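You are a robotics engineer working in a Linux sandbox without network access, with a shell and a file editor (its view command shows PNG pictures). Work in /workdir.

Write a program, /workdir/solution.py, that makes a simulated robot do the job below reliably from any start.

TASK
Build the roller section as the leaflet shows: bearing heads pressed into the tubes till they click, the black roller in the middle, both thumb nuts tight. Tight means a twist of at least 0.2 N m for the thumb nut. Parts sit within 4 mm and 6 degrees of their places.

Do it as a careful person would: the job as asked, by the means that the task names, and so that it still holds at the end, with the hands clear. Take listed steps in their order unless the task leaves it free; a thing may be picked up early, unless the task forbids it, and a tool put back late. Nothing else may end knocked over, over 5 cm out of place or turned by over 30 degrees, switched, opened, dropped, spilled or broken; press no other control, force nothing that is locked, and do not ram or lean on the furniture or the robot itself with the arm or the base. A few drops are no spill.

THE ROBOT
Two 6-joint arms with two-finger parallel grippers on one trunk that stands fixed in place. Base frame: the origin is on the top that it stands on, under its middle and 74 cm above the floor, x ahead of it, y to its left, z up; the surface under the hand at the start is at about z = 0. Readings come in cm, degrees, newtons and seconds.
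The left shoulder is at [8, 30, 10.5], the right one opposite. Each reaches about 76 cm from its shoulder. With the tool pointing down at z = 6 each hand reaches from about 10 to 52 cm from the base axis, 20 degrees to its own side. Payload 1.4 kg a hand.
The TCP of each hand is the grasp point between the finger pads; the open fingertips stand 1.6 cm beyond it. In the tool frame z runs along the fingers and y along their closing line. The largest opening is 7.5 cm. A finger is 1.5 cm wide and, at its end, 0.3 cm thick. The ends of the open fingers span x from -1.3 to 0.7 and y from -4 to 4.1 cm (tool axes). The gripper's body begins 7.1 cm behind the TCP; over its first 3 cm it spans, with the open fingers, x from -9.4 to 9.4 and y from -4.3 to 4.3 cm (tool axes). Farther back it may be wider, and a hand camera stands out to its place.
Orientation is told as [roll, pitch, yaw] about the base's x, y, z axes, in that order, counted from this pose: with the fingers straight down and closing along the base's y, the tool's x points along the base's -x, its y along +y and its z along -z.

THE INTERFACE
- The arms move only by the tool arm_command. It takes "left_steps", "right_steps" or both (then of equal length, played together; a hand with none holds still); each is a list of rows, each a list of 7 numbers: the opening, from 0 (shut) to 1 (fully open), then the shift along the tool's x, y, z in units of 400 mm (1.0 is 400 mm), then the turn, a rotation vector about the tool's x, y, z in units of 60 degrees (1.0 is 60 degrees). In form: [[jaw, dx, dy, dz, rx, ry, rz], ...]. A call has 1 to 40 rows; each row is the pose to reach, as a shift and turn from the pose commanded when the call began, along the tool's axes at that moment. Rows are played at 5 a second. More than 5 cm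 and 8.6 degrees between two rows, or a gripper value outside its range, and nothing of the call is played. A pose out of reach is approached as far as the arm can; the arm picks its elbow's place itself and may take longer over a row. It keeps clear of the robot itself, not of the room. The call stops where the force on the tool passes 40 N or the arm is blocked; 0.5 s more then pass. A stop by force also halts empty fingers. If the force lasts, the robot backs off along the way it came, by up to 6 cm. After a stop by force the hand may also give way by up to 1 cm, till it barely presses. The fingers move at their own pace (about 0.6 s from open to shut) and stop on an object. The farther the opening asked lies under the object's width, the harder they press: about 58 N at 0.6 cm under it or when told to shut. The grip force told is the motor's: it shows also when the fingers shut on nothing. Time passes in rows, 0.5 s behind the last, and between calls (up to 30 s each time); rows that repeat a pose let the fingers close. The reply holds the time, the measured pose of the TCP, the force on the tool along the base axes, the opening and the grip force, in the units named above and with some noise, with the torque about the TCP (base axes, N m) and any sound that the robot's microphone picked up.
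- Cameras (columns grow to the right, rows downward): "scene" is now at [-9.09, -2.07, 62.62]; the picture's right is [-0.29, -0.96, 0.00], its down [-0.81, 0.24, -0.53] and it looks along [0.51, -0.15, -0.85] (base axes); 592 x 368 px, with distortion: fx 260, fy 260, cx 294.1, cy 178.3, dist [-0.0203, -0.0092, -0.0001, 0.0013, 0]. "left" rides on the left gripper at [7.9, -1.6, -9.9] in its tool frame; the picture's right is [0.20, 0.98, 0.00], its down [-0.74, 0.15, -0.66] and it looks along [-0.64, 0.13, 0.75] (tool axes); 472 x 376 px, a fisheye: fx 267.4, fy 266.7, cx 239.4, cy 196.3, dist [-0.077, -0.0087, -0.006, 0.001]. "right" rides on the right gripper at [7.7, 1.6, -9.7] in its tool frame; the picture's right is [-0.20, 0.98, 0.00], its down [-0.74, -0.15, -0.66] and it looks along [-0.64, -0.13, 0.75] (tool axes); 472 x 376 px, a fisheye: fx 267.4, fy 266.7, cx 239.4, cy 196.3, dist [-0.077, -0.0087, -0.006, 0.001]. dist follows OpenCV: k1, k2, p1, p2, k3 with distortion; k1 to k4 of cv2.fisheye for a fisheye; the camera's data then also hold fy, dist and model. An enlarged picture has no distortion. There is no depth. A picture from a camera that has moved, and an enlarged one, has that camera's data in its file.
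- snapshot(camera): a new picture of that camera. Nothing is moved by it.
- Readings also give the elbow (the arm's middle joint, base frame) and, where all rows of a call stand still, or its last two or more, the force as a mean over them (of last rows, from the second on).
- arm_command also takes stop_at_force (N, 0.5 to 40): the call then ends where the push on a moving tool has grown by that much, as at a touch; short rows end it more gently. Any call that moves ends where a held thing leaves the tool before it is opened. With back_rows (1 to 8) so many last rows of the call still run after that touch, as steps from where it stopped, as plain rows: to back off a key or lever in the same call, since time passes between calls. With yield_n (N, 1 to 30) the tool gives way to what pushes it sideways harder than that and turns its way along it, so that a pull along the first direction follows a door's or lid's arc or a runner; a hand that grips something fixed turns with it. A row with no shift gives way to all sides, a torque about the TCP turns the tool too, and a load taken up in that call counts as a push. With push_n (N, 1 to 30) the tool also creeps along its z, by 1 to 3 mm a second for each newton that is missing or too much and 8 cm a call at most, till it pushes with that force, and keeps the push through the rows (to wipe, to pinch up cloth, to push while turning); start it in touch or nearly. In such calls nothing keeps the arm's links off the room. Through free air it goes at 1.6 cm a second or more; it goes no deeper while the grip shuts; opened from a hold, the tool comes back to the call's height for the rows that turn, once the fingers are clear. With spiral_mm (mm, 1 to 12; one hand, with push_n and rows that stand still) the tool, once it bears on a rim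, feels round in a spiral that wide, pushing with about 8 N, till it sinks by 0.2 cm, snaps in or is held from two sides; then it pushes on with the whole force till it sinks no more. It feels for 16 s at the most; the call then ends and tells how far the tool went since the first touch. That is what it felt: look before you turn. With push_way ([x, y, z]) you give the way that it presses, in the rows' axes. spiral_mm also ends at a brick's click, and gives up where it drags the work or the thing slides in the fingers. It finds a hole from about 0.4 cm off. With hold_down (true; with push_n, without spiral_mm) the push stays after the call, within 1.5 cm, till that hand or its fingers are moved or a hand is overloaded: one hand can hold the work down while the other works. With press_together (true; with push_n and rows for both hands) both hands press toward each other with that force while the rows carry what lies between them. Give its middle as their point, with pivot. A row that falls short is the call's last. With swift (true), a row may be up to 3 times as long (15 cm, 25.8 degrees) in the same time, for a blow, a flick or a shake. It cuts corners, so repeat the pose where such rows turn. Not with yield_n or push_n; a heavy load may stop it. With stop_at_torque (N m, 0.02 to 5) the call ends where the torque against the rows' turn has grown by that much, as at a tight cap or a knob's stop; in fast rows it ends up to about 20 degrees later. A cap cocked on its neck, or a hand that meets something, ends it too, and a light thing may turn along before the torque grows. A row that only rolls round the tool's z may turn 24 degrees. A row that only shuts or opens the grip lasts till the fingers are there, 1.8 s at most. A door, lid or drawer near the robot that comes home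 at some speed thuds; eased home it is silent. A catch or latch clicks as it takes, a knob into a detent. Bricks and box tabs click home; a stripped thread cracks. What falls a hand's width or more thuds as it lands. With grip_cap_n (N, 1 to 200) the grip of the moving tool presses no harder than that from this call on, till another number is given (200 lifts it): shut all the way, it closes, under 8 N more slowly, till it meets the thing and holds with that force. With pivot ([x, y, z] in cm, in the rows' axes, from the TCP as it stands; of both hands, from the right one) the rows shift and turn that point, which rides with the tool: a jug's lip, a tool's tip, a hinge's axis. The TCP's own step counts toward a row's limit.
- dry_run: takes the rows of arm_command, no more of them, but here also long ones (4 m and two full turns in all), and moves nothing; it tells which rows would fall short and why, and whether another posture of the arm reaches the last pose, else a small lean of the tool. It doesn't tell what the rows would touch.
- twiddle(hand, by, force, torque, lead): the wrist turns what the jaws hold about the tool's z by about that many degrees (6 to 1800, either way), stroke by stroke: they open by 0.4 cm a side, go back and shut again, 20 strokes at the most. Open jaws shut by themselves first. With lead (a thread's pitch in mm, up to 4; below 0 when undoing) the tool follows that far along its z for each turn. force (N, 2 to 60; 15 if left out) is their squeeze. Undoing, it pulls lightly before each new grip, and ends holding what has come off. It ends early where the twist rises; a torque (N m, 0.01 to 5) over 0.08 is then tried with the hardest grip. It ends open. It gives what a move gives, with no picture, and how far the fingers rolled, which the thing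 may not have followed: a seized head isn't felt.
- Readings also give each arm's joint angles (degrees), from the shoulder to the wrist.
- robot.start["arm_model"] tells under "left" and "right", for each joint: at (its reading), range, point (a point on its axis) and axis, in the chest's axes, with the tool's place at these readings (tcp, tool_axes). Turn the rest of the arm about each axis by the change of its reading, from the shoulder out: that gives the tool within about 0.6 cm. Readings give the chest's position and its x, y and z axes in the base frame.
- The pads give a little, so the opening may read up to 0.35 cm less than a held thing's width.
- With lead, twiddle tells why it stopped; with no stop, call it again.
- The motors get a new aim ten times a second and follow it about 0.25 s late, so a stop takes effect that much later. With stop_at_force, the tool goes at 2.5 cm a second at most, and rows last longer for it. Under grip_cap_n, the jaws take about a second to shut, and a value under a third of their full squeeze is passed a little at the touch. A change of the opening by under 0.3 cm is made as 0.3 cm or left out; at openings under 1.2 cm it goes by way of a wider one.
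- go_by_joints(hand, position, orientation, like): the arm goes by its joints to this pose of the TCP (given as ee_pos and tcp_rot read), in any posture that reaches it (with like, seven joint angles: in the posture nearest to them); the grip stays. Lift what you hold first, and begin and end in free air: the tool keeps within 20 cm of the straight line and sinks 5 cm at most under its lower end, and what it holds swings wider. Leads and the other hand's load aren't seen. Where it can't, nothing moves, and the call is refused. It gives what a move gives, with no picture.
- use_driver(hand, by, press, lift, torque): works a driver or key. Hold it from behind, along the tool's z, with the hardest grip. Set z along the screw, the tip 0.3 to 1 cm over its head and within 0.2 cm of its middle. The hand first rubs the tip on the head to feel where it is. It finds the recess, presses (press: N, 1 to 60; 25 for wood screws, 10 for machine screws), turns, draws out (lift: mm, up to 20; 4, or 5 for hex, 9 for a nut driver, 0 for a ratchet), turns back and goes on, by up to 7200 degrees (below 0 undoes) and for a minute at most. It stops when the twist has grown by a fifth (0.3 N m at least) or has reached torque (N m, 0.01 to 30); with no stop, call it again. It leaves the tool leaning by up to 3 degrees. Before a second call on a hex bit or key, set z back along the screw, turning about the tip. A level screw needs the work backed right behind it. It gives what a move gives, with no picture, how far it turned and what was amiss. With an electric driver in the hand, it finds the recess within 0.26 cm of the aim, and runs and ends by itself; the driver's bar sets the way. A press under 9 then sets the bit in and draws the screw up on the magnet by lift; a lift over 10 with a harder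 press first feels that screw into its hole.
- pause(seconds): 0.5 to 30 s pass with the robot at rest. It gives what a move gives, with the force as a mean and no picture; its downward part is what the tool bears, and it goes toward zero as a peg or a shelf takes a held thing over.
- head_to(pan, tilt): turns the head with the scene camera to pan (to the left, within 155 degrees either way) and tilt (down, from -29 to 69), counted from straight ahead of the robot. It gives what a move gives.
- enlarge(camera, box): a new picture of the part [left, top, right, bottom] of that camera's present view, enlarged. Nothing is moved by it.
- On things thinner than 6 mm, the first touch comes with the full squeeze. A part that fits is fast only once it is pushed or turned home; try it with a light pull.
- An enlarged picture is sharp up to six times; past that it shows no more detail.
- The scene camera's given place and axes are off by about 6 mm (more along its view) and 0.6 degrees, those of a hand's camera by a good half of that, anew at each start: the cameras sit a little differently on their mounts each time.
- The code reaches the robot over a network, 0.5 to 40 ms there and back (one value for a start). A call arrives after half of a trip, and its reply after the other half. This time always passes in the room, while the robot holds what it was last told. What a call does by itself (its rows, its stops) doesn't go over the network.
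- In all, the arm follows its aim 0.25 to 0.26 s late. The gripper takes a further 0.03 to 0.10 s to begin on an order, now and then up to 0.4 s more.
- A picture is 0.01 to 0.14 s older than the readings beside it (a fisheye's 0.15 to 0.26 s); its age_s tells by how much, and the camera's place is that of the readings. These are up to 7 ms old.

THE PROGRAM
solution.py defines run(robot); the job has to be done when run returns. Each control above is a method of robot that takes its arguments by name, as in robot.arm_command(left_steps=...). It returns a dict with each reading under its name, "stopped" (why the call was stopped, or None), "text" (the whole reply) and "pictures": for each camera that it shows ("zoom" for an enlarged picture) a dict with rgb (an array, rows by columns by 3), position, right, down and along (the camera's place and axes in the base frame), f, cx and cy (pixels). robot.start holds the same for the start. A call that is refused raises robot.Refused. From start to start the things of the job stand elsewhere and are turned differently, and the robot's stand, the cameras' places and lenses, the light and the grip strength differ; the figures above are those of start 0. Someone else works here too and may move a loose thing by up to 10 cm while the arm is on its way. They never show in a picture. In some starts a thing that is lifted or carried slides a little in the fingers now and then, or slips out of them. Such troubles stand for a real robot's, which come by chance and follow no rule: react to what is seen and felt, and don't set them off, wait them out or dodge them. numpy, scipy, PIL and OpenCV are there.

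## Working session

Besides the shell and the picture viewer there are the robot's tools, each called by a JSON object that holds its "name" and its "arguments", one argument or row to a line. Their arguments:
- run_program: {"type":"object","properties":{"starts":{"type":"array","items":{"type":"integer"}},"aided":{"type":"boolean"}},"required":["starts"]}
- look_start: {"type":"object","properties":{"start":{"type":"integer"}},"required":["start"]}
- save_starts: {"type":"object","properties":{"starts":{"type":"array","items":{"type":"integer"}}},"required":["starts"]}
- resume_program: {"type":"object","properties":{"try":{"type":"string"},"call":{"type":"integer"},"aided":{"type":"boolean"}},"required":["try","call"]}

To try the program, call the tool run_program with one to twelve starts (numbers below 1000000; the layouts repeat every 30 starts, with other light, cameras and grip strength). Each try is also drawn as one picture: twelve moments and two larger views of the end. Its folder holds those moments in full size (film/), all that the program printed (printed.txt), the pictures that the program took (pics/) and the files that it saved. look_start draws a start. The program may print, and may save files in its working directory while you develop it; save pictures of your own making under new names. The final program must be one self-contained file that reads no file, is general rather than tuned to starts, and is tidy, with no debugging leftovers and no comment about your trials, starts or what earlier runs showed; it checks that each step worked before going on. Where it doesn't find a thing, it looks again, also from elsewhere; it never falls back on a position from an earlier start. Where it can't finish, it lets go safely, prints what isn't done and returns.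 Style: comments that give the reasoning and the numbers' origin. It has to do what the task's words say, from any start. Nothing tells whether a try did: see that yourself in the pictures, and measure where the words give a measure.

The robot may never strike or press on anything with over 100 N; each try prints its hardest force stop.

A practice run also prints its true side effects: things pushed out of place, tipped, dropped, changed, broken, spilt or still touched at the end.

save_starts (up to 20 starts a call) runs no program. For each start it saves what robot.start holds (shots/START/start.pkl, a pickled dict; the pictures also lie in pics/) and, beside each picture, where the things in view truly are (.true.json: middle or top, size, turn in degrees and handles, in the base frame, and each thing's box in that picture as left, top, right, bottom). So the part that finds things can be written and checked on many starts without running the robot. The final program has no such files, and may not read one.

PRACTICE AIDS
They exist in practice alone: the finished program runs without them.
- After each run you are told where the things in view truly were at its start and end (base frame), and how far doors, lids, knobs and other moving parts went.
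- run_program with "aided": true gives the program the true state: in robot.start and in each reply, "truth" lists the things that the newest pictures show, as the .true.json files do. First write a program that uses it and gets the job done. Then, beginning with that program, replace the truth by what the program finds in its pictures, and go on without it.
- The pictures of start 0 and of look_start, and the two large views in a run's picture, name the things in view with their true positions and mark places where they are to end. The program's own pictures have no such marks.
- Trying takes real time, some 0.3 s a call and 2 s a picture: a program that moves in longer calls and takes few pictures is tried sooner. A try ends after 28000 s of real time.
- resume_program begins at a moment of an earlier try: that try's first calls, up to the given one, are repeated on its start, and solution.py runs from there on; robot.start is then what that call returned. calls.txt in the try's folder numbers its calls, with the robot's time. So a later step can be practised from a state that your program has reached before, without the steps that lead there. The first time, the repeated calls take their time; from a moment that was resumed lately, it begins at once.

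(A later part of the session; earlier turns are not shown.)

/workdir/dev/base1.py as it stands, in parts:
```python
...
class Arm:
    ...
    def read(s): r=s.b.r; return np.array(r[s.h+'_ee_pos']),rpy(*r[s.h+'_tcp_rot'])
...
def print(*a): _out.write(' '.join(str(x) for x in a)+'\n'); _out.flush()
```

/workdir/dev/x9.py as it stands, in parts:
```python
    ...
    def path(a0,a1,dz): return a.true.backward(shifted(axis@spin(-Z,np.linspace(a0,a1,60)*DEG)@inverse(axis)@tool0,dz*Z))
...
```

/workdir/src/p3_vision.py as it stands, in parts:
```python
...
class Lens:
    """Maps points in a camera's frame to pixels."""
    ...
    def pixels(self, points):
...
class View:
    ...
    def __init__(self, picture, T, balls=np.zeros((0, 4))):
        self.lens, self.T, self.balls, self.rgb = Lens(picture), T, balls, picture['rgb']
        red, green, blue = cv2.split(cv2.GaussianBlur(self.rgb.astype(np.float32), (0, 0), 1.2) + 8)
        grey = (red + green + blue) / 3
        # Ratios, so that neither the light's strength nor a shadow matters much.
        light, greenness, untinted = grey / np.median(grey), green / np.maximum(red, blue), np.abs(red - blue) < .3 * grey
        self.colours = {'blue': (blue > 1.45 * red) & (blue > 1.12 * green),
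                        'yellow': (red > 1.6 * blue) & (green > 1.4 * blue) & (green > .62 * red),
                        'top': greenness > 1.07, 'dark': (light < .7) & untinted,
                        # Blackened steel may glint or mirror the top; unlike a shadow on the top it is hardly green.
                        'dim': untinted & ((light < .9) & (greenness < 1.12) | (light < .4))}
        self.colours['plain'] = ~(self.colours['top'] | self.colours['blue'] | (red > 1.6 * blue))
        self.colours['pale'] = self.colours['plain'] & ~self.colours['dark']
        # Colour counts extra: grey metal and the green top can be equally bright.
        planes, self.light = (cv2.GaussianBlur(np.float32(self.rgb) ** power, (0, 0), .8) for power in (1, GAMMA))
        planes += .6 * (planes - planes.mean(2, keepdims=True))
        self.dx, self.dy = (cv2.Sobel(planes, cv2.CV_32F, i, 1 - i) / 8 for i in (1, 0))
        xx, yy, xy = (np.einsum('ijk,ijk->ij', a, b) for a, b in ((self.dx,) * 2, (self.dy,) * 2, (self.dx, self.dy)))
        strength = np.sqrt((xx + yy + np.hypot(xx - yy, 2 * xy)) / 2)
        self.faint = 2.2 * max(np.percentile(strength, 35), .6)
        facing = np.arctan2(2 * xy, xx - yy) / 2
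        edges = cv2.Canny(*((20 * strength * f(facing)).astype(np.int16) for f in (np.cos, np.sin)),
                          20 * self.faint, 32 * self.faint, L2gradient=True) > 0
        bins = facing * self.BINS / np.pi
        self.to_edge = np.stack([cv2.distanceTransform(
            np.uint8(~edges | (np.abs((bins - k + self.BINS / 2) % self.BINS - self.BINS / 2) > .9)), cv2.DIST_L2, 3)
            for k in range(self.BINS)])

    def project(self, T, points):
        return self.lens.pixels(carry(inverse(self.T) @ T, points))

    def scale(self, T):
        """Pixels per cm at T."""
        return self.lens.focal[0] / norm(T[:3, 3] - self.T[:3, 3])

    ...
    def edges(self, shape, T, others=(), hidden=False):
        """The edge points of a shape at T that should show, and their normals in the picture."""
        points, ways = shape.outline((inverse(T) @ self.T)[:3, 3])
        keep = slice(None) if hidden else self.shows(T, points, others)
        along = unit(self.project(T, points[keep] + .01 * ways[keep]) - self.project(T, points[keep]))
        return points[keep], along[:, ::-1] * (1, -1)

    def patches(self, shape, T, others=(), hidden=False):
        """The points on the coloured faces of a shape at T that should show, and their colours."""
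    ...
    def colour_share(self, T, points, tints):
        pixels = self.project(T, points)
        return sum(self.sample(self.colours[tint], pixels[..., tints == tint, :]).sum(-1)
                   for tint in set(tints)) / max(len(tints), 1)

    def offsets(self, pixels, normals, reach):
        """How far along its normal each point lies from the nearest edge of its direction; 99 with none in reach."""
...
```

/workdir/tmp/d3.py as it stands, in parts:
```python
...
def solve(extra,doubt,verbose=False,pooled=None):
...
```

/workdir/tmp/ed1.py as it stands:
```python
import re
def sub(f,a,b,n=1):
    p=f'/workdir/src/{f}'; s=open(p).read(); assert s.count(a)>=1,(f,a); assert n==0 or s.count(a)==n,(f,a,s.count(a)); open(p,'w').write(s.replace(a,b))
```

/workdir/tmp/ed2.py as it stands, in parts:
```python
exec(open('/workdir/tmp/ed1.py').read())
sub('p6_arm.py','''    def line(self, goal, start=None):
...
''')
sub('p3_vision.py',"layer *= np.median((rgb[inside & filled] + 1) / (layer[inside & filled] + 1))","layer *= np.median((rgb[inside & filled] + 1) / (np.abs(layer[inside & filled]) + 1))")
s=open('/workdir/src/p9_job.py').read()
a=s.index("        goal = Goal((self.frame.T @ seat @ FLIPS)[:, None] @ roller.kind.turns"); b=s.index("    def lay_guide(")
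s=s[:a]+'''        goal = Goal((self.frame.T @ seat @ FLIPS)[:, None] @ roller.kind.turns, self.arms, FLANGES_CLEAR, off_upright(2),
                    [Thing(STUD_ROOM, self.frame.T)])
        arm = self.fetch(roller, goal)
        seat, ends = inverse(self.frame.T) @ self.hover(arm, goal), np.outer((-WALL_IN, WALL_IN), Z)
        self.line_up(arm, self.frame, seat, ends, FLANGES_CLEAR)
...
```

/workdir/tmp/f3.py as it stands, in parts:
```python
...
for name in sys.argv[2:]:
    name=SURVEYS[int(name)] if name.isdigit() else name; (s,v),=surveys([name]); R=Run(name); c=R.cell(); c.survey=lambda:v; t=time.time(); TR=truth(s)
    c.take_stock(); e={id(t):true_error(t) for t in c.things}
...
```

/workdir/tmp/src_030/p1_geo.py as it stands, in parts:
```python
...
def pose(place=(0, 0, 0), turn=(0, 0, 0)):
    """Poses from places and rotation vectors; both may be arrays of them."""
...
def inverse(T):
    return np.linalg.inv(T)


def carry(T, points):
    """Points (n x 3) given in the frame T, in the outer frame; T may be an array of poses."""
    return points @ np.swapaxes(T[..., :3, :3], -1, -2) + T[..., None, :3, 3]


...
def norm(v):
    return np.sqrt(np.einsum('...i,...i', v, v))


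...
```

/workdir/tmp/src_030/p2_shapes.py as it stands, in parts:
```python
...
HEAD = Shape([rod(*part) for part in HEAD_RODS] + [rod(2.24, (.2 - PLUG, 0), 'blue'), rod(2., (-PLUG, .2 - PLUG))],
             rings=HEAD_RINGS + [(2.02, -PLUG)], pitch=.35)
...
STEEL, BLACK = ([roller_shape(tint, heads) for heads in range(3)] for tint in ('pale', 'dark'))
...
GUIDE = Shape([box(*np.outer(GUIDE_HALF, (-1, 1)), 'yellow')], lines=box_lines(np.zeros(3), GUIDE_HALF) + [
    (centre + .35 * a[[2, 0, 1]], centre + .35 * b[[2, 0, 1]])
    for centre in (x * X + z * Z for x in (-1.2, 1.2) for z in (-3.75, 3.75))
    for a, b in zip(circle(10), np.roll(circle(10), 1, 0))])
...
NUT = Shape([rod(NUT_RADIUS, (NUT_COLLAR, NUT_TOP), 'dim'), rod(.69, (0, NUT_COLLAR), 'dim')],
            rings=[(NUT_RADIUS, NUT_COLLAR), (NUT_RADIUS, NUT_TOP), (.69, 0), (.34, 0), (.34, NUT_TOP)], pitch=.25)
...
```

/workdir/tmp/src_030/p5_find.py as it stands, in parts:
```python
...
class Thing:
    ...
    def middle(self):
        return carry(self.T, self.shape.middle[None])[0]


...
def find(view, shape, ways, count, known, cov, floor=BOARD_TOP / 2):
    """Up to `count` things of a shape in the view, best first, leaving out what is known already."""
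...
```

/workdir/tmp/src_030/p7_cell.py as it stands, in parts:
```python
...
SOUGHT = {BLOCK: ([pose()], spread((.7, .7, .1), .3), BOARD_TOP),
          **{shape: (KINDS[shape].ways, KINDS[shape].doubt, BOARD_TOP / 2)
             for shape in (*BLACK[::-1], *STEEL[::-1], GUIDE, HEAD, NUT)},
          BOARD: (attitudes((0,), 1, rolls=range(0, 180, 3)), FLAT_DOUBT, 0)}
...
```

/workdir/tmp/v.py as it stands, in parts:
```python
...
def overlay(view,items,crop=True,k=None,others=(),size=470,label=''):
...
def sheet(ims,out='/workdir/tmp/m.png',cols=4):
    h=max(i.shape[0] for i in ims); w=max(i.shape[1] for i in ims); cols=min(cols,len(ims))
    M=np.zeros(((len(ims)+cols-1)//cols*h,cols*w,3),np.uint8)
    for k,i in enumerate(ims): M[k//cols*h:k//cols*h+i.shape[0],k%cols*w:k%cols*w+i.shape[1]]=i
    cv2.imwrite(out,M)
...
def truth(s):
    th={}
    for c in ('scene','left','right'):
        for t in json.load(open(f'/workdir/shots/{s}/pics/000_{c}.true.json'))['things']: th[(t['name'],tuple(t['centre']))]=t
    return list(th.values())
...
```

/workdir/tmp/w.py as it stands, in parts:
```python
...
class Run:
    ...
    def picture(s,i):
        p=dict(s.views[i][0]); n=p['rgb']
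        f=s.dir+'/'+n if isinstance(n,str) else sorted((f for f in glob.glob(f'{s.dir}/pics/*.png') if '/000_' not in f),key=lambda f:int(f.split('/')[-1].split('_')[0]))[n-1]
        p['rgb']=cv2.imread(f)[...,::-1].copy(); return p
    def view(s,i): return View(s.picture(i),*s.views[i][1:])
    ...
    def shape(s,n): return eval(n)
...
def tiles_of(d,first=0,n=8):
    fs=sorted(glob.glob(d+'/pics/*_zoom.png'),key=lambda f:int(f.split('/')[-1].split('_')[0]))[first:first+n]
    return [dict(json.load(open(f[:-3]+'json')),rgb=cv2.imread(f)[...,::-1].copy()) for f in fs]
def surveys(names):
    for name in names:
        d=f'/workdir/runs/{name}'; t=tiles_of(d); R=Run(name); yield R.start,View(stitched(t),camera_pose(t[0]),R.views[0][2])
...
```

View /workdir/tmp/m.png

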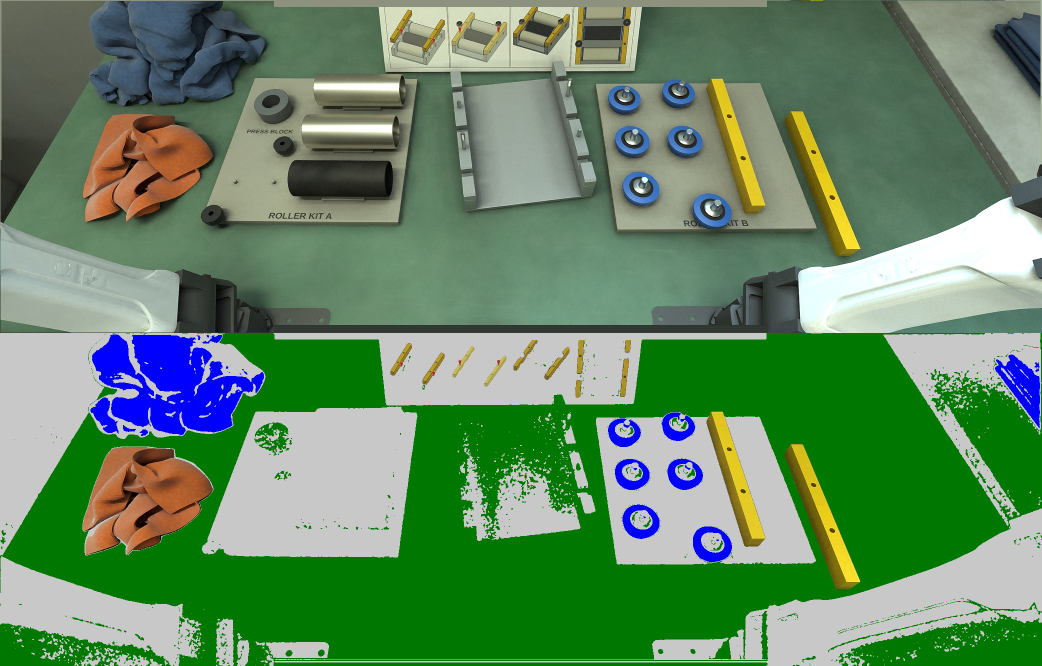

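```bash
cd /workdir; cat > tmp/n4.py <<'EOF'
exec(open('/workdir/tmp/w.py').read())
import os
for d in sorted(glob.glob('runs/027_*')+glob.glob('runs/028_*')+glob.glob('runs/030_*')):
    if not os.path.exists(d+'/dbg.pkl'): continue
    R=Run(d[5:]); txt=open(d+'/out.txt').read(); fr=re.findall(r"\[(\d+)\|\d+\] frame [\d.]+ \[(.*?)\] \[(.*?)\]",txt)
    if not fr: continue
    p,x=(np.array(a.split(),float) for a in fr[0][1:]); T=pose(p,np.arctan2(x[1],x[0])*Z)
    pic=R.picture(0); L=Lens(pic); cam=R.views[0][1]
    r,g,b=cv2.split(cv2.GaussianBlur(pic['rgb'].astype(np.float32),(0,0),1.2)+8); gr=g/np.maximum(r,b)
    pts=np.array([(x,y,.8) for x in range(-6,9) for y in range(-5,6)]); px=L.pixels(carry(inverse(cam)@T,pts)).astype(int)
    f=gr[px[:,1],px[:,0]]
    tp=np.array([(x,y,0) for x in range(14,22) for y in range(-18,16)]); px2=L.pixels(carry(inverse(cam),tp)).astype(int); px2=np.clip(px2,0,L.size-1); t=gr[px2[:,1],px2[:,0]]
    raw=np.median(tiles_of(d)[3]['rgb'],(0,1))
    h,e=np.histogram(gr,np.arange(.9,1.36,.02))
    print(d[5:].ljust(12),'frame',np.percentile(f,(5,50,95)).round(3),np.median(pic['rgb'][px[:,1],px[:,0]],0),'top',np.percentile(t,(2,50,95)).round(3),(100*h/h.sum()).round().astype(int))
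EOF
python tmp/n4.py
```

```text
027_start0   frame [0.95 1.01 1.04] [148. 155. 152.] top [1.19 1.25 1.27] [ 1  1  2  6 20 14 11  2  2  2  3  2  2  2  2  3  6 12  8  1  0  0  0]
027_start13  frame [0.97 0.98 1.02] [166. 188. 191.] top [1.   1.21 1.28] [ 1  0  1  4  8 18  7 10  4  0  2  7  6  4  3  3  3  4  8  6  1  0  0]
027_start14  frame [1.01 1.02 1.03] [164. 174. 172.] top [1.02 1.22 1.24] [ 0  0  1  2  4 19 15  3  1  0  0  1  1  0  2 15 18 12  5  0  0  0  0]
027_start17  frame [1.04 1.05 1.05] [146. 153. 140.] top [1.12 1.21 1.27] [ 1  2  1  2  4 14 11 10  2  1  3  5  4  3  4  4  4  7 15  4  0  0  0]
027_start18  frame [1.01 1.03 1.04] [160. 168. 162.] top [1.03 1.13 1.24] [ 0  0  1  3 10 11 13  3  0  0  1  5  8  7  5  3 10 14  6  0  0  0  0]
027_start2   frame [1.   1.05 1.06] [143. 153. 145.] top [1.14 1.24 1.26] [ 0  1  1  2  4 17 13 11  4  2  2  3  3  2  4  4  4  8  9  4  0  0  0]
027_start5   frame [1.05 1.05 1.06] [156. 168. 159.] top [1.21 1.22 1.23] [ 0  0  0  0  2  4 17 18  7  1  1  0  0  0  0  7 16 17  6  1  0  0  0]
027_start8   frame [0.93 0.96 1.  ] [158. 178. 186.] top [0.94 1.19 1.25] [ 1  2  3  4  4  7 18  6  4  2  3  4  4  4  4  4  5  6  7  8  2  0  0]
028_start10  frame [0.99 1.02 1.04] [158. 176. 172.] top [1.16 1.2  1.27] [ 1  1  2  5 13  8  8  9  4  0  1  4  7  5  4  4  4  7  9  4  0  0  0]
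028_start11  frame [1.03 1.04 1.05] [159. 166. 157.] top [1.17 1.24 1.27] [ 0  1  2  5 14  9  7  5  0  0  1  6  5  4  3  3  6 12 12  3  0  0  0]
028_start12  frame [1.06 1.06 1.07] [137. 146. 136.] top [1.12 1.23 1.25] [ 1  1  0  0  2 10 10 10 11  6  3  3  2  1  2  2  8 15 10  3  0  0  0]
028_start15  frame [1.02 1.03 1.03] [162. 172. 166.] top [1.02 1.23 1.25] [ 1  0  1  2  6 17 14  3  1  1  2  2  2  2  3  8 14 13  8  2  0  0  0]
028_start16  frame [1.06 1.06 1.07] [161. 173. 161.] top [1.21 1.24 1.26] [ 0  0  0  0  2  8 15 13  6  1  0  0  0  1  3  8 13 12 11  6  1  0  0]
028_start19  frame [1.01 1.04 1.06] [154. 165. 158.] top [1.14 1.18 1.22] [ 0  1  1  1  4 13 15  8  1  0  1  3  7  7  5  4  5  8 10  5  0  0  0]
028_start3   frame [0.99 1.01 1.03] [158. 177. 174.] top [1.14 1.2  1.26] [ 1  1  1  3 12 10  9  9  5  1  1  5  6  4  4  3  3  6  9  5  1  0  0]
028_start4   frame [1.03 1.04 1.05] [162. 168. 158.] top [1.24 1.25 1.27] [ 1  0  0  1  7 22 16  6  1  0  0  0  0  1  1  3  7 15 12  5  1  0  0]
028_start6   frame [1.05 1.05 1.06] [167. 176. 166.] top [1.01 1.23 1.25] [ 0  0  0  0  3 18 15 13  1  0  0  0  0  0  2  6 11 16  9  2  0  0  0]
028_start7   frame [0.97 0.98 1.01] [159. 178. 180.] top [1.15 1.2  1.27] [ 1  1  1  4 13 14  7  7  2  1  1  2  6  8  4  3  5  9  9  3  0  0  0]
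028_start9   frame [1.05 1.06 1.07] [157. 170. 160.] top [0.77 1.24 1.26] [ 0  0  0  0  2  8 16 15  7  1  0  0  0  1  3  7  9 12 10  6  1  0  0]
030_start30  frame [1.04 1.04 1.06] [152. 163. 156.] top [1.19 1.23 1.25] [ 1  0  0  1  4  8 16  8  1  0  0  0  1  2  5  9 18 14  8  2  0  0  0]
030_start31  frame [1.02 1.04 1.05] [156. 172. 165.] top [1.02 1.24 1.26] [ 0  1  0  0  1  3 13 21 13  2  0  0  0  0  1  7 11 10  8  5  1  0  0]
030_start33  frame [1.04 1.05 1.06] [150. 168. 159.] top [1.07 1.24 1.26] [ 1  0  0  1  2  3  7 16 16  9  2  0  0  0  0  1 11 16  9  4  1  0  0]
030_start34  frame [0.97 0.99 1.01] [157. 174. 176.] top [1.15 1.19 1.25] [ 0  1  1  4 13 14  9  5  1  0  0  1  9  8  5  5  6  8  7  2  0  0  0]
030_start36  frame [1.03 1.04 1.05] [161. 174. 166.] top [1.02 1.23 1.25] [ 1  1  0  0  2  6 25 14  4  0  0  0  0  0  1  7 15 10  8  4  0  0  0]
030_start40  frame [1.06 1.07 1.08] [152. 164. 152.] top [1.21 1.24 1.27] [ 0  0  0  0  1  7 12 16 12  3  1  1  1  0  2  4  7 10 12  7  4  0  0]
030_start41  frame [1.06 1.07 1.07] [148. 161. 150.] top [1.2  1.24 1.25] [ 0  0  0  0  3  4 15 11  9  2  2  1  1  4  4  5  8 11 12  6  1  0  0]
030_start44  frame [1.   1.01 1.02] [169. 189. 187.] top [1.   1.22 1.25] [ 0  0  0  1  3 18 14  7  7  2  0  1  7  6  4  4  5  5  8  6  2  0  0]
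030_start46  frame [1.01 1.03 1.05] [156. 169. 164.] top [1.16 1.21 1.26] [ 1  2  5  9  6  6 10  9  1  0  0  3 10  7  4  6  9  8  5  1  0  0  0]
030_start48  frame [1.03 1.04 1.04] [162. 171. 164.] top [1.03 1.1  1.23] [ 0  1  2  3  5 17 15  4  1  0  0  1  2  3  3  9 21 11  2  0  0  0  0]
```

```bash
cd /workdir; cat > tmp/ed3.py <<'EOF'
exec(open('/workdir/tmp/ed1.py').read())
sub('p3_vision.py','''        self.colours = {'blue\'''','''        # Grey things reach a greenness of 1.08 and the top begins at 1.1 or more; the rarest value parts them.
        counts, levels = np.histogram(greenness, np.arange(1.06, 1.125, .01))
        self.colours = {'blue\'''')
sub('p3_vision.py',"'top': greenness > 1.07,","'top': greenness > levels[counts.argmin()] + .005,")
EOF
python tmp/ed3.py; export OMP_NUM_THREADS=1; sed -i 's/TR=truth(s)/TR=truth(s%30)/' tmp/f3.py; ls shots; (python tmp/f3.py a 030_start40 030_start41 030_start48 030_start46 > tmp/o1.txt 2>&1 & python tmp/f3.py b 027_start17 027_start2 027_start8 028_start12 > tmp/o2.txt 2>&1; wait); cut -c1-330 tmp/o1.txt tmp/o2.txt; python -c "
import cv2,numpy as np
a,b=cv2.imread('tmp/ma.png'),cv2.imread('tmp/mb.png'); h=min(a.shape[0],b.shape[0]); cv2.imwrite('tmp/m.png',np.hstack([a[:h],b[:h]]))"
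```

```text
0
1
10
11
12
13
14
15
16
17
18
19
2
3
4
5
6
7
8
9
== 40 41s missing [] leaflet True cradles [0, 3] frame 1.13 [0.7 1.3 0.1] t0/0 boards [(np.float64(0.98), [40.6, 35.3]), (np.float64(1.09), [33.3, -29.2]), (np.float64(1.06), [34.5, 27.3])]
    tube 1.25 [0.6 1.3 0.1] t90/91; tube 1.20 [0.7 1.4 0. ] t90/90; tube 1.19 [0.6 1.3 0. ] t90/90; guide 1.30 [0.8 1.2 0. ] t0/90; guide 1.29 [0.8 1.3 0.1] t0/90; head 1.22 [0.7 1.2 0. ] t0/1; head 1.19 [0.8 1.3 0. ] t0/1; head 1.17 [0.8 1.3 0. ] t0/1; head 1.17 [0.8 1.2 0. ] t0/1; head 1.15 [0.8 1.3 0. ] t0/0; head 1.15 [0.8 1
== 41 37s missing [] leaflet True cradles [3, 0] frame 1.16 [ 0.5 -0.8  0.1] t0/0 boards [(np.float64(0.91), [44.3, 28.6]), (np.float64(1.23), [38.4, 20.3]), (np.float64(1.06), [35.9, -35.9])]
    tube 1.30 [ 0.8 -0.7  0.1] t90/91; tube 1.17 [ 0.8 -0.9  0. ] t90/90; tube 1.15 [ 0.8 -0.8  0. ] t90/90; guide 1.35 [-0.3 -1.   0.1] t0/90; guide 1.32 ; head 1.18 ; head 1.17 ; head 1.16 ; head 1.15 [ 0.1 -1.   0. ] t0/1; head 1.14 ; head 1.09 ; nut 1.23 [ 0.9 -0.6  0. ] t0/1; nut 1.21 [ 1.1 -0.8  0. ] t0/0
== 48 41s missing [] leaflet True cradles [3, 0] frame 1.13 [-0.4 -0.5  0.1] t0/0 boards [(np.float64(1.12), [42.9, 36.6]), (np.float64(1.07), [37.3, 28.9]), (np.float64(1.04), [36.9, -26.2])]
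    tube 1.25 ; tube 1.17 ; tube 1.14 ; guide 1.30 ; guide 1.29 ; head 1.27 [-0.5 -0.6  0. ] t33/32; head 1.17 ; head 1.15 ; head 1.14 ; head 1.14 ; head 1.13 ; nut 1.23 ; nut 1.19 [-0.1 -0.4 -0. ] t17/17
== 46 41s missing [] leaflet True cradles [3, 0] frame 1.17 [1.2 0.5 0.1] t0/0 boards [(np.float64(1.24), [43.3, 37.2]), (np.float64(1.09), [38.7, 30.4]), (np.float64(1.05), [38.6, -25.1])]
    tube 1.26 [1.2 0.6 0.1] t90/90; tube 1.18 [1.3 0.7 0.1] t90/90; tube 1.15 [1.3 0.7 0. ] t90/90; guide 1.34 [1.  0.4 0.1] t0/89; guide 1.32 [1.  0.5 0.1] t0/91; head 1.14 [ 1.1  0.4 -0. ] t0/0; head 1.14 [1.1 0.4 0. ] t0/0; head 1.11 [ 1.2  0.4 -0. ] t0/0; head 1.09 [ 1.1  0.4 -0. ] t0/0; head 1.08 [1.2 0.4 0. ] t0/0; head 1.
== 17 41s missing [] leaflet True cradles [3, 0] frame 1.09 [-0.1 -0.   0.1] t0/0 boards [(np.float64(1.27), [42.3, 41.7]), (np.float64(1.18), [37.4, 34.5]), (np.float64(1.13), [37.0, -21.0])]
    tube 1.20 ; tube 1.16 ; tube 1.14 ; guide 1.33 ; guide 1.23 ; head 1.19 ; head 1.18 ; head 1.16 ; head 1.16 ; head 1.12 ; head 1.11 ; nut 1.21 ; nut 1.06 [-0.1  0.   0. ] t48/48
== 2 38s missing [] leaflet True cradles [0, 3] frame 1.14 [0.4 0.2 0.1] t0/0 boards [(np.float64(1.16), [43.3, 27.9]), (np.float64(1.17), [38.4, -35.4]), (np.float64(1.1), [37.7, 20.4])]
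    tube 1.31 ; tube 1.26 ; tube 1.23 ; guide 1.29 ; guide 1.24 ; head 1.15 ; head 1.14 ; head 1.14 ; head 1.13 ; head 1.12 ; head 1.12 ; nut 1.18 ; nut 1.05 [-0.   0.3  0. ] t180/179
== 8 38s missing [] leaflet True cradles [2, 0] frame 1.11 [-0.   0.1  0.1] t0/0 boards [(np.float64(1.23), [39.0, 22.1]), (np.float64(1.21), [33.7, 14.6]), (np.float64(1.15), [32.3, -40.4])]
    tube 1.17 ; tube 1.18 [ 2.8 -1.6  0.1] t90/89; tube 1.15 ; guide 1.33 [-0.2  0.   0. ] t10/87; guide 1.28 ; head 1.19 [-0.1 -0.   0. ] t35/35; head 1.15 ; head 1.13 ; head 1.12 ; head 1.12 ; head 1.11 ; nut 1.16 ; nut 1.08 
== 12 40s missing [] leaflet True cradles [3, 0] frame 1.1 [-0.1  0.3  0.1] t0/0 boards [(np.float64(0.93), [43.0, 38.7]), (np.float64(1.06), [37.3, 30.8]), (np.float64(0.95), [36.6, -24.6])]
    tube 1.24 ; tube 1.18 ; tube 1.18 ; guide 1.34 ; guide 1.29 ; head 1.20 ; head 1.19 ; head 1.18 ; head 1.16 ; head 1.15 ; head 1.13 ; nut 1.15 ; nut 1.11 
```

View /workdir/tmp/m.png

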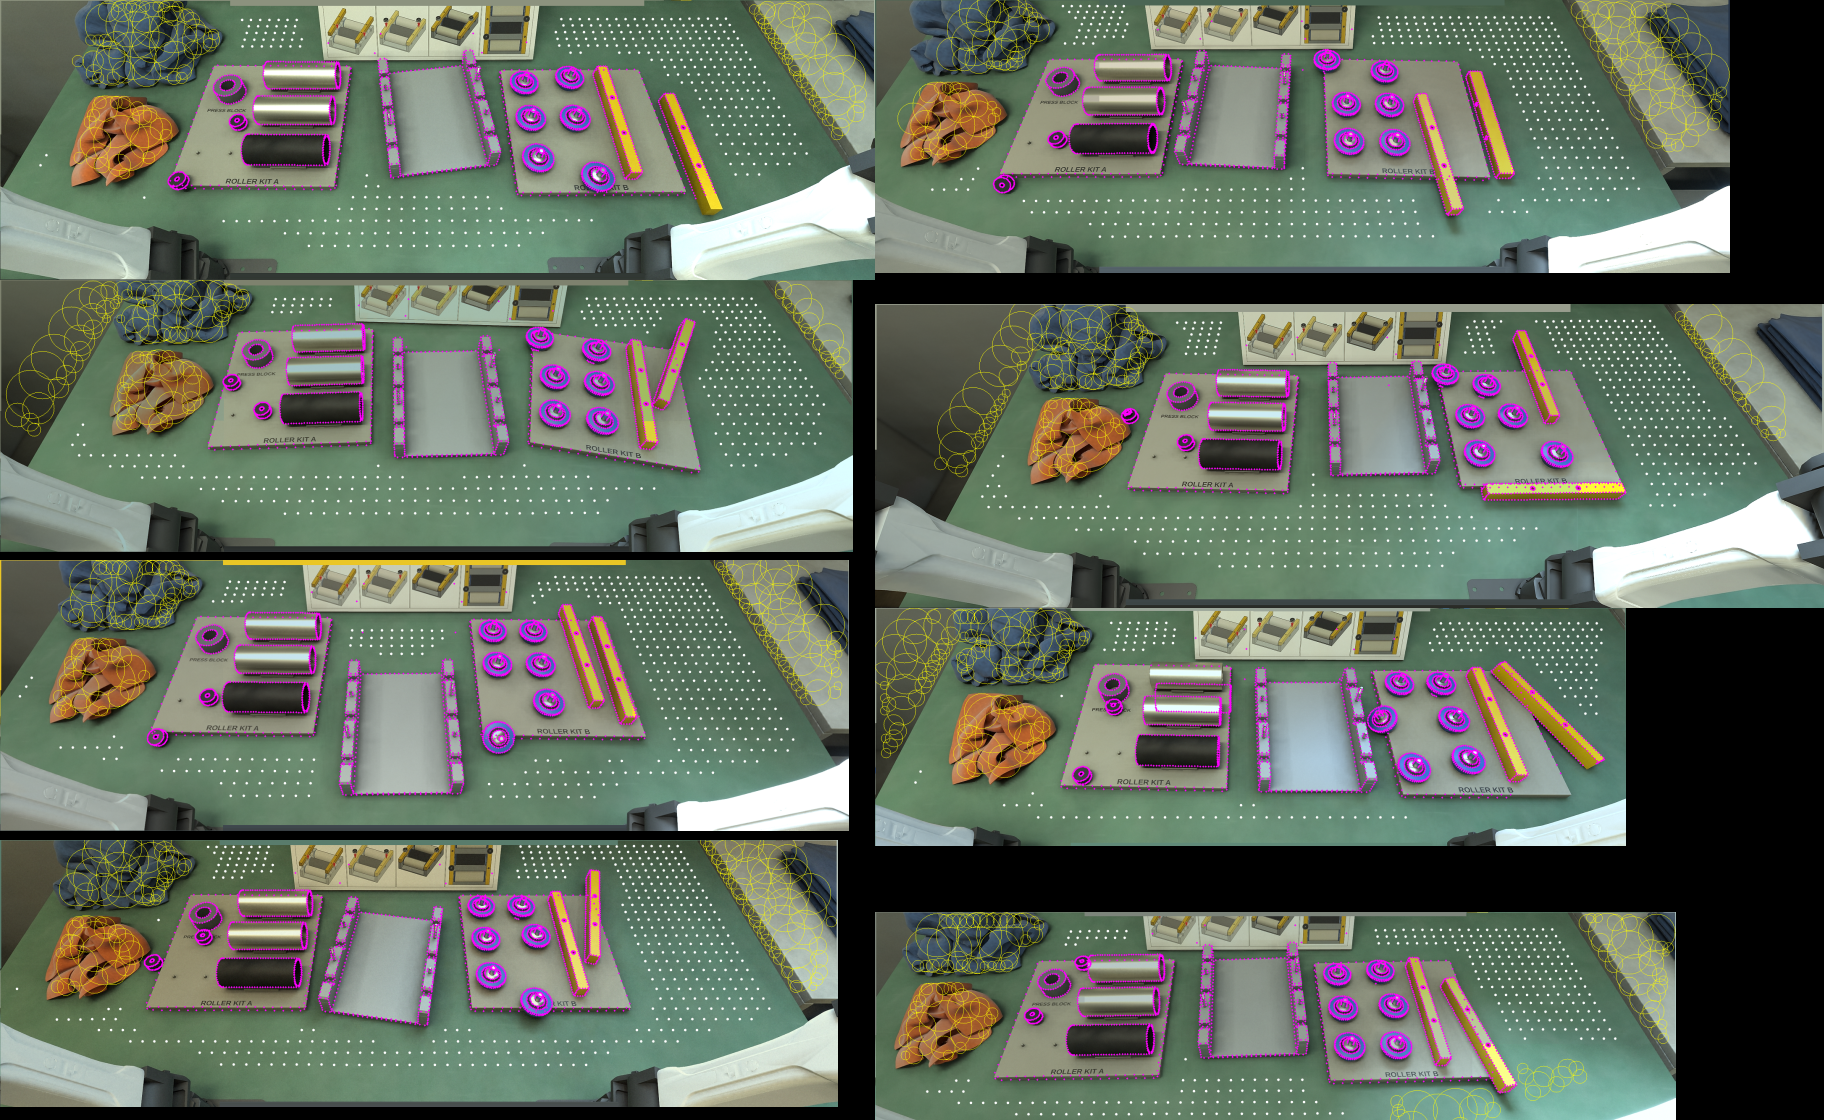

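```bash
cd /workdir; cat > tmp/ed3.py <<'EOF'
exec(open('/workdir/tmp/ed1.py').read())
sub('p3_vision.py','''        # Grey things reach a greenness of 1.08 and the top begins at 1.1 or more; the rarest value parts them.
        counts, levels = np.histogram(greenness, np.arange(1.06, 1.125, .01))
''','')
sub('p3_vision.py',"'top': greenness > levels[counts.argmin()] + .005,","'top': greenness > 1.07,")
sub('p3_vision.py',"""        self.colours['plain'] = ~(self.colours['top'] | self.colours['blue'] | (red > 1.6 * blue))
""","""        # The classes overlap: glare on the top goes down to a greenness of 1.07, grey in a green light up to 1.08.
        self.colours['plain'] = (greenness < 1.095) & ~self.colours['blue'] & (red < 1.6 * blue)
""")
EOF
python tmp/ed3.py; export OMP_NUM_THREADS=1; cat > tmp/n5.py <<'EOF'
exec(open('/workdir/tmp/w.py').read())
(s,v),=surveys(['027_start8']); TR=[t for t in truth(8) if 'steel' in t['name']]; print([t['centre'] for t in TR])
ims=[]
for k in range(6):
    ways,doubt,floor=SOUGHT[STEEL[0]]; f=find(v,STEEL[0],ways,2,[],doubt,floor)
    print([(round(t.score,2),t.T[:3,3]) for t in f])
    for t in f:
        if min(norm(t.T[:3,3]-x['centre']) for x in TR)>1.5: ims.append(overlay(v,[(STEEL[0],t.T)],size=600))
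if ims: sheet(ims,cols=3)
EOF
python tmp/n5.py
```

```text
[[41.9, 8.8, 3.7], [33.9, 8.9, 3.7]]
[(np.float64(1.15), array([33.6 ,  9.09,  2.85])), (np.float64(1.14), array([41.76,  8.98,  2.65]))]
[(np.float64(1.18), array([37.52,  7.53,  1.3 ])), (np.float64(1.16), array([41.71,  8.99,  2.71]))]
[(np.float64(1.18), array([37.53,  7.53,  1.3 ])), (np.float64(1.16), array([33.6 ,  9.09,  2.85]))]
[(np.float64(1.19), array([35.98,  7.43,  5.56])), (np.float64(1.15), array([33.6 ,  9.09,  2.85]))]
[(np.float64(1.19), array([35.98,  7.43,  5.56])), (np.float64(1.17), array([41.75,  9.  ,  2.66]))]
[(np.float64(1.19), array([35.98,  7.43,  5.56])), (np.float64(1.15), array([33.6 ,  9.09,  2.85]))]
```

View /workdir/tmp/m.png

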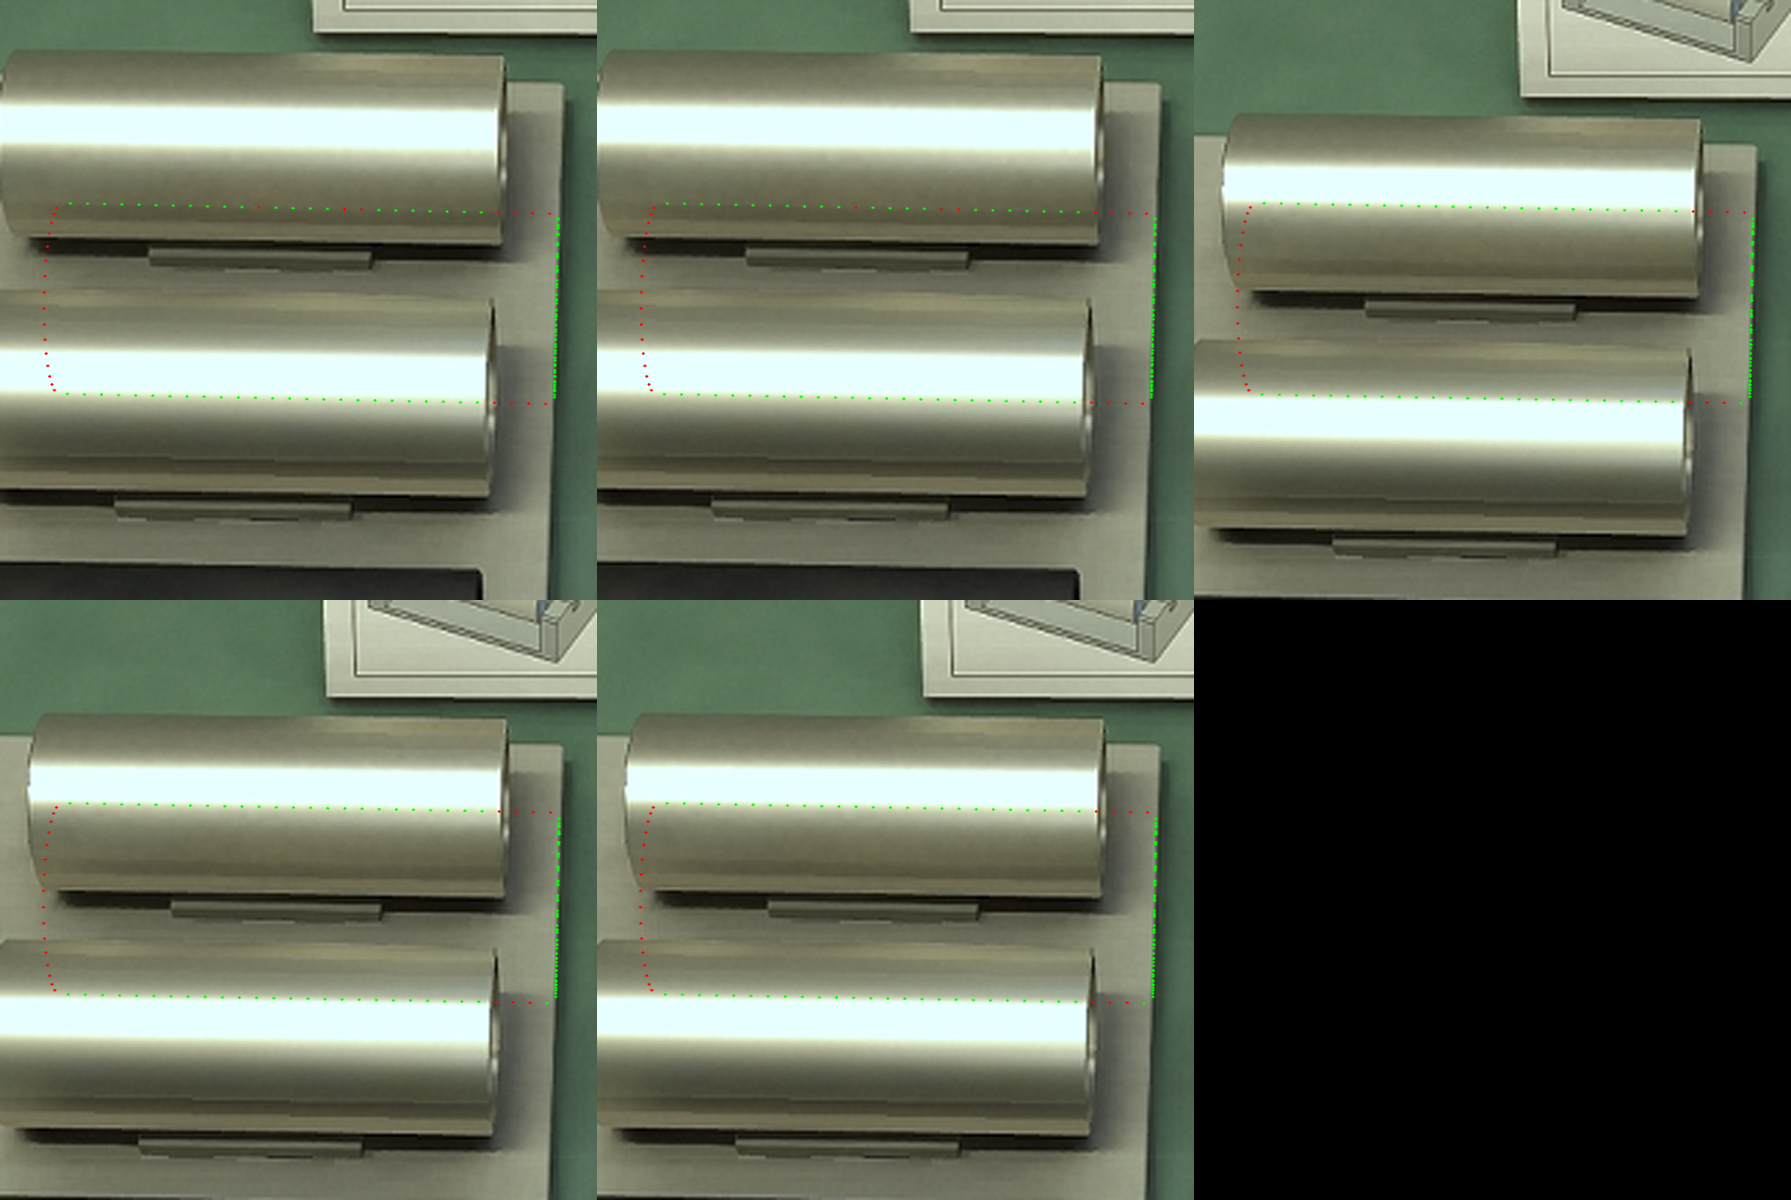

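```bash
cd /workdir; export OMP_NUM_THREADS=1; cat > tmp/n6.py <<'EOF'
exec(open('/workdir/tmp/w.py').read())
import os
def weighted(view,shape,T,others,rad):
    noise=np.hypot(.4,.015*view.scale(T)); points,normals=view.edges(shape,T,others); px=view.project(T,points)
    miss=view.offsets(px,normals,4*noise); agree=1/(1+(miss/(2*noise))**4)
    w=1/(cdist(px,px)<rad*view.scale(T)+1e-9).sum(1)
    sh=np.linalg.eigvals(np.linalg.solve(normals.T@(w[:,None]*normals)+np.eye(2),normals.T@((w*agree)[:,None]*normals))).real.min()
    e=w@agree/w.sum(); return e+.5*min(view.colour_share(T,*view.patches(shape,T,others)),.8)-.5*(e-sh)
for name in sys.argv[1:]:
    (s,v),=surveys([name]); TR=truth(s%30); known=[]; row=[]
    for shape,key,cnt in ((BLACK[0],'rubber',1),(STEEL[0],'steel',2),(GUIDE,'guide',2),(HEAD,'head',6),(NUT,'nut',2)):
        ways,doubt,floor=SOUGHT[shape]; C=np.array([t['centre'] for t in TR if key in t['name']]); allc=[]
        _fit=fit
        def fit(*a,**k):
            r=_fit(*a,**k); allc.append(r); return r
        f=find(v,shape,ways,cnt,known,doubt,floor); fit=_fit
        cp=v.project(pose(),C); good=[np.zeros(3) for _ in C]; bad=np.zeros(3)
        for r in allc:
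            if r.score<.75: continue
            d=norm(cp-v.project(r.T,shape.middle[None]))/v.scale(r.T); sc=np.array([weighted(v,shape,r.T,known,rad) for rad in (0,.15,.3)])
            if d.min()<.6: good[d.argmin()]=np.maximum(good[d.argmin()],sc)
            elif d.min()>2: bad=np.maximum(bad,sc)
        known+=f; row.append(f"{key} {np.min([g for g in good if g[0]>0] or [np.zeros(3)],0)}/{bad}")
    print(s,' '.join(row),flush=True)
EOF
(python tmp/n6.py 027_start8 030_start40 030_start41 030_start48 030_start46 030_start33 030_start34 > tmp/o1.txt 2>&1 & python tmp/n6.py 027_start17 027_start2 027_start13 028_start12 027_start14 028_start7 028_start15 > tmp/o2.txt 2>&1; wait); cat tmp/o1.txt tmp/o2.txt
```

```text
8 rubber [0. 0. 0.]/[1.04 0.92 0.87] steel [0. 0. 0.]/[1.17 0.99 1.  ] guide [0. 0. 0.]/[0.99 0.99 0.92] head [0. 0. 0.]/[0.74 0.71 0.71] nut [0.96 0.9  0.9 ]/[0.72 0.72 0.64]
40 rubber [0. 0. 0.]/[0.87 0.87 0.89] steel [0. 0. 0.]/[0.97 0.91 0.91] guide [0. 0. 0.]/[1.34 1.34 1.33] head [0. 0. 0.]/[1.22 1.22 1.26] nut [0. 0. 0.]/[0.96 0.98 0.98]
41 rubber [0. 0. 0.]/[1.1  0.93 0.9 ] steel [0. 0. 0.]/[0.97 0.89 0.84] guide [0. 0. 0.]/[0.88 0.88 0.83] head [0.85 0.83 0.83]/[0. 0. 0.] nut [0. 0. 0.]/[0.95 0.89 0.89]
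48 rubber [0. 0. 0.]/[0.88 0.89 0.9 ] steel [0. 0. 0.]/[1.   0.94 0.92] guide [0. 0. 0.]/[0.86 0.87 0.91] head [0. 0. 0.]/[0.71 0.69 0.69] nut [0.95 0.96 0.95]/[0.87 0.88 0.84]
46 rubber [1.26 1.26 1.31]/[0.83 0.85 0.87] steel [1.15 1.15 1.17]/[1.05 0.94 0.94] guide [0. 0. 0.]/[0.83 0.83 0.8 ] head [0.83 0.75 0.73]/[0. 0. 0.] nut [0.87 0.88 0.87]/[0.93 0.93 0.91]
33 rubber [0. 0. 0.]/[0.89 0.88 0.89] steel [0. 0. 0.]/[0.93 0.92 0.91] guide [0.85 0.86 0.92]/[0.83 0.83 0.8 ] head [0. 0. 0.]/[0.69 0.69 0.71] nut [0. 0. 0.]/[1.01 0.95 0.91]
34 rubber [1.28 1.29 1.32]/[0.8  0.76 0.78] steel [1.21 1.22 1.22]/[0.91 0.89 0.91] guide [1.3  1.3  1.29]/[1.02 1.02 0.93] head [1.11 1.1  1.16]/[0. 0. 0.] nut [1.21 1.22 1.21]/[0.86 0.8  0.84]
17 rubber [0. 0. 0.]/[0.87 0.85 0.86] steel [0. 0. 0.]/[1.04 0.97 0.92] guide [1.23 1.24 1.28]/[0.77 0.79 0.81] head [0.94 0.94 0.94]/[0.7  0.71 0.73] nut [0.94 0.94 0.95]/[0.85 0.84 0.82]
2 rubber [1.31 1.31 1.34]/[0.71 0.68 0.71] steel [1.23 1.24 1.24]/[0.83 0.83 0.86] guide [0.92 0.92 0.97]/[0.77 0.76 0.79] head [1.14 1.13 1.19]/[0. 0. 0.] nut [1.04 1.06 1.05]/[0.81 0.78 0.77]
13 rubber [0. 0. 0.]/[0.95 0.96 0.96] steel [0. 0. 0.]/[0.99 0.87 0.91] guide [0. 0. 0.]/[0.99 0.99 0.96] head [0.73 0.71 0.71]/[0.62 0.6  0.56] nut [0. 0. 0.]/[0.91 0.92 0.89]
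12 rubber [1.24 1.25 1.3 ]/[0.87 0.87 0.92] steel [1.18 1.19 1.23]/[1.17 1.05 1.01] guide [1.29 1.3  1.29]/[0.83 0.83 0.8 ] head [1.13 1.12 1.18]/[0.66 0.65 0.63] nut [1.15 1.18 1.13]/[0.81 0.72 0.71]
14 rubber [1.33 1.33 1.33]/[0.87 0.78 0.78] steel [1.07 1.16 1.15]/[1.01 1.   0.99] guide [1.3  1.3  1.31]/[0.99 0.99 0.91] head [1.07 1.09 1.09]/[0. 0. 0.] nut [1.13 1.12 1.11]/[0.75 0.8  0.75]
7 rubber [1.29 1.3  1.34]/[0.77 0.73 0.72] steel [1.15 1.16 1.2 ]/[0.97 0.94 0.94] guide [0. 0. 0.]/[0.83 0.83 0.89] head [0. 0. 0.]/[0.61 0.57 0.57] nut [1.26 1.26 1.24]/[0.85 0.79 0.8 ]
15 rubber [0. 0. 0.]/[0.81 0.83 0.82] steel [0. 0. 0.]/[1.06 1.   0.98] guide [0.81 0.81 0.85]/[0.83 0.83 0.88] head [0. 0. 0.]/[0. 0. 0.] nut [0.89 0.89 0.9 ]/[0.89 0.85 0.82]
```

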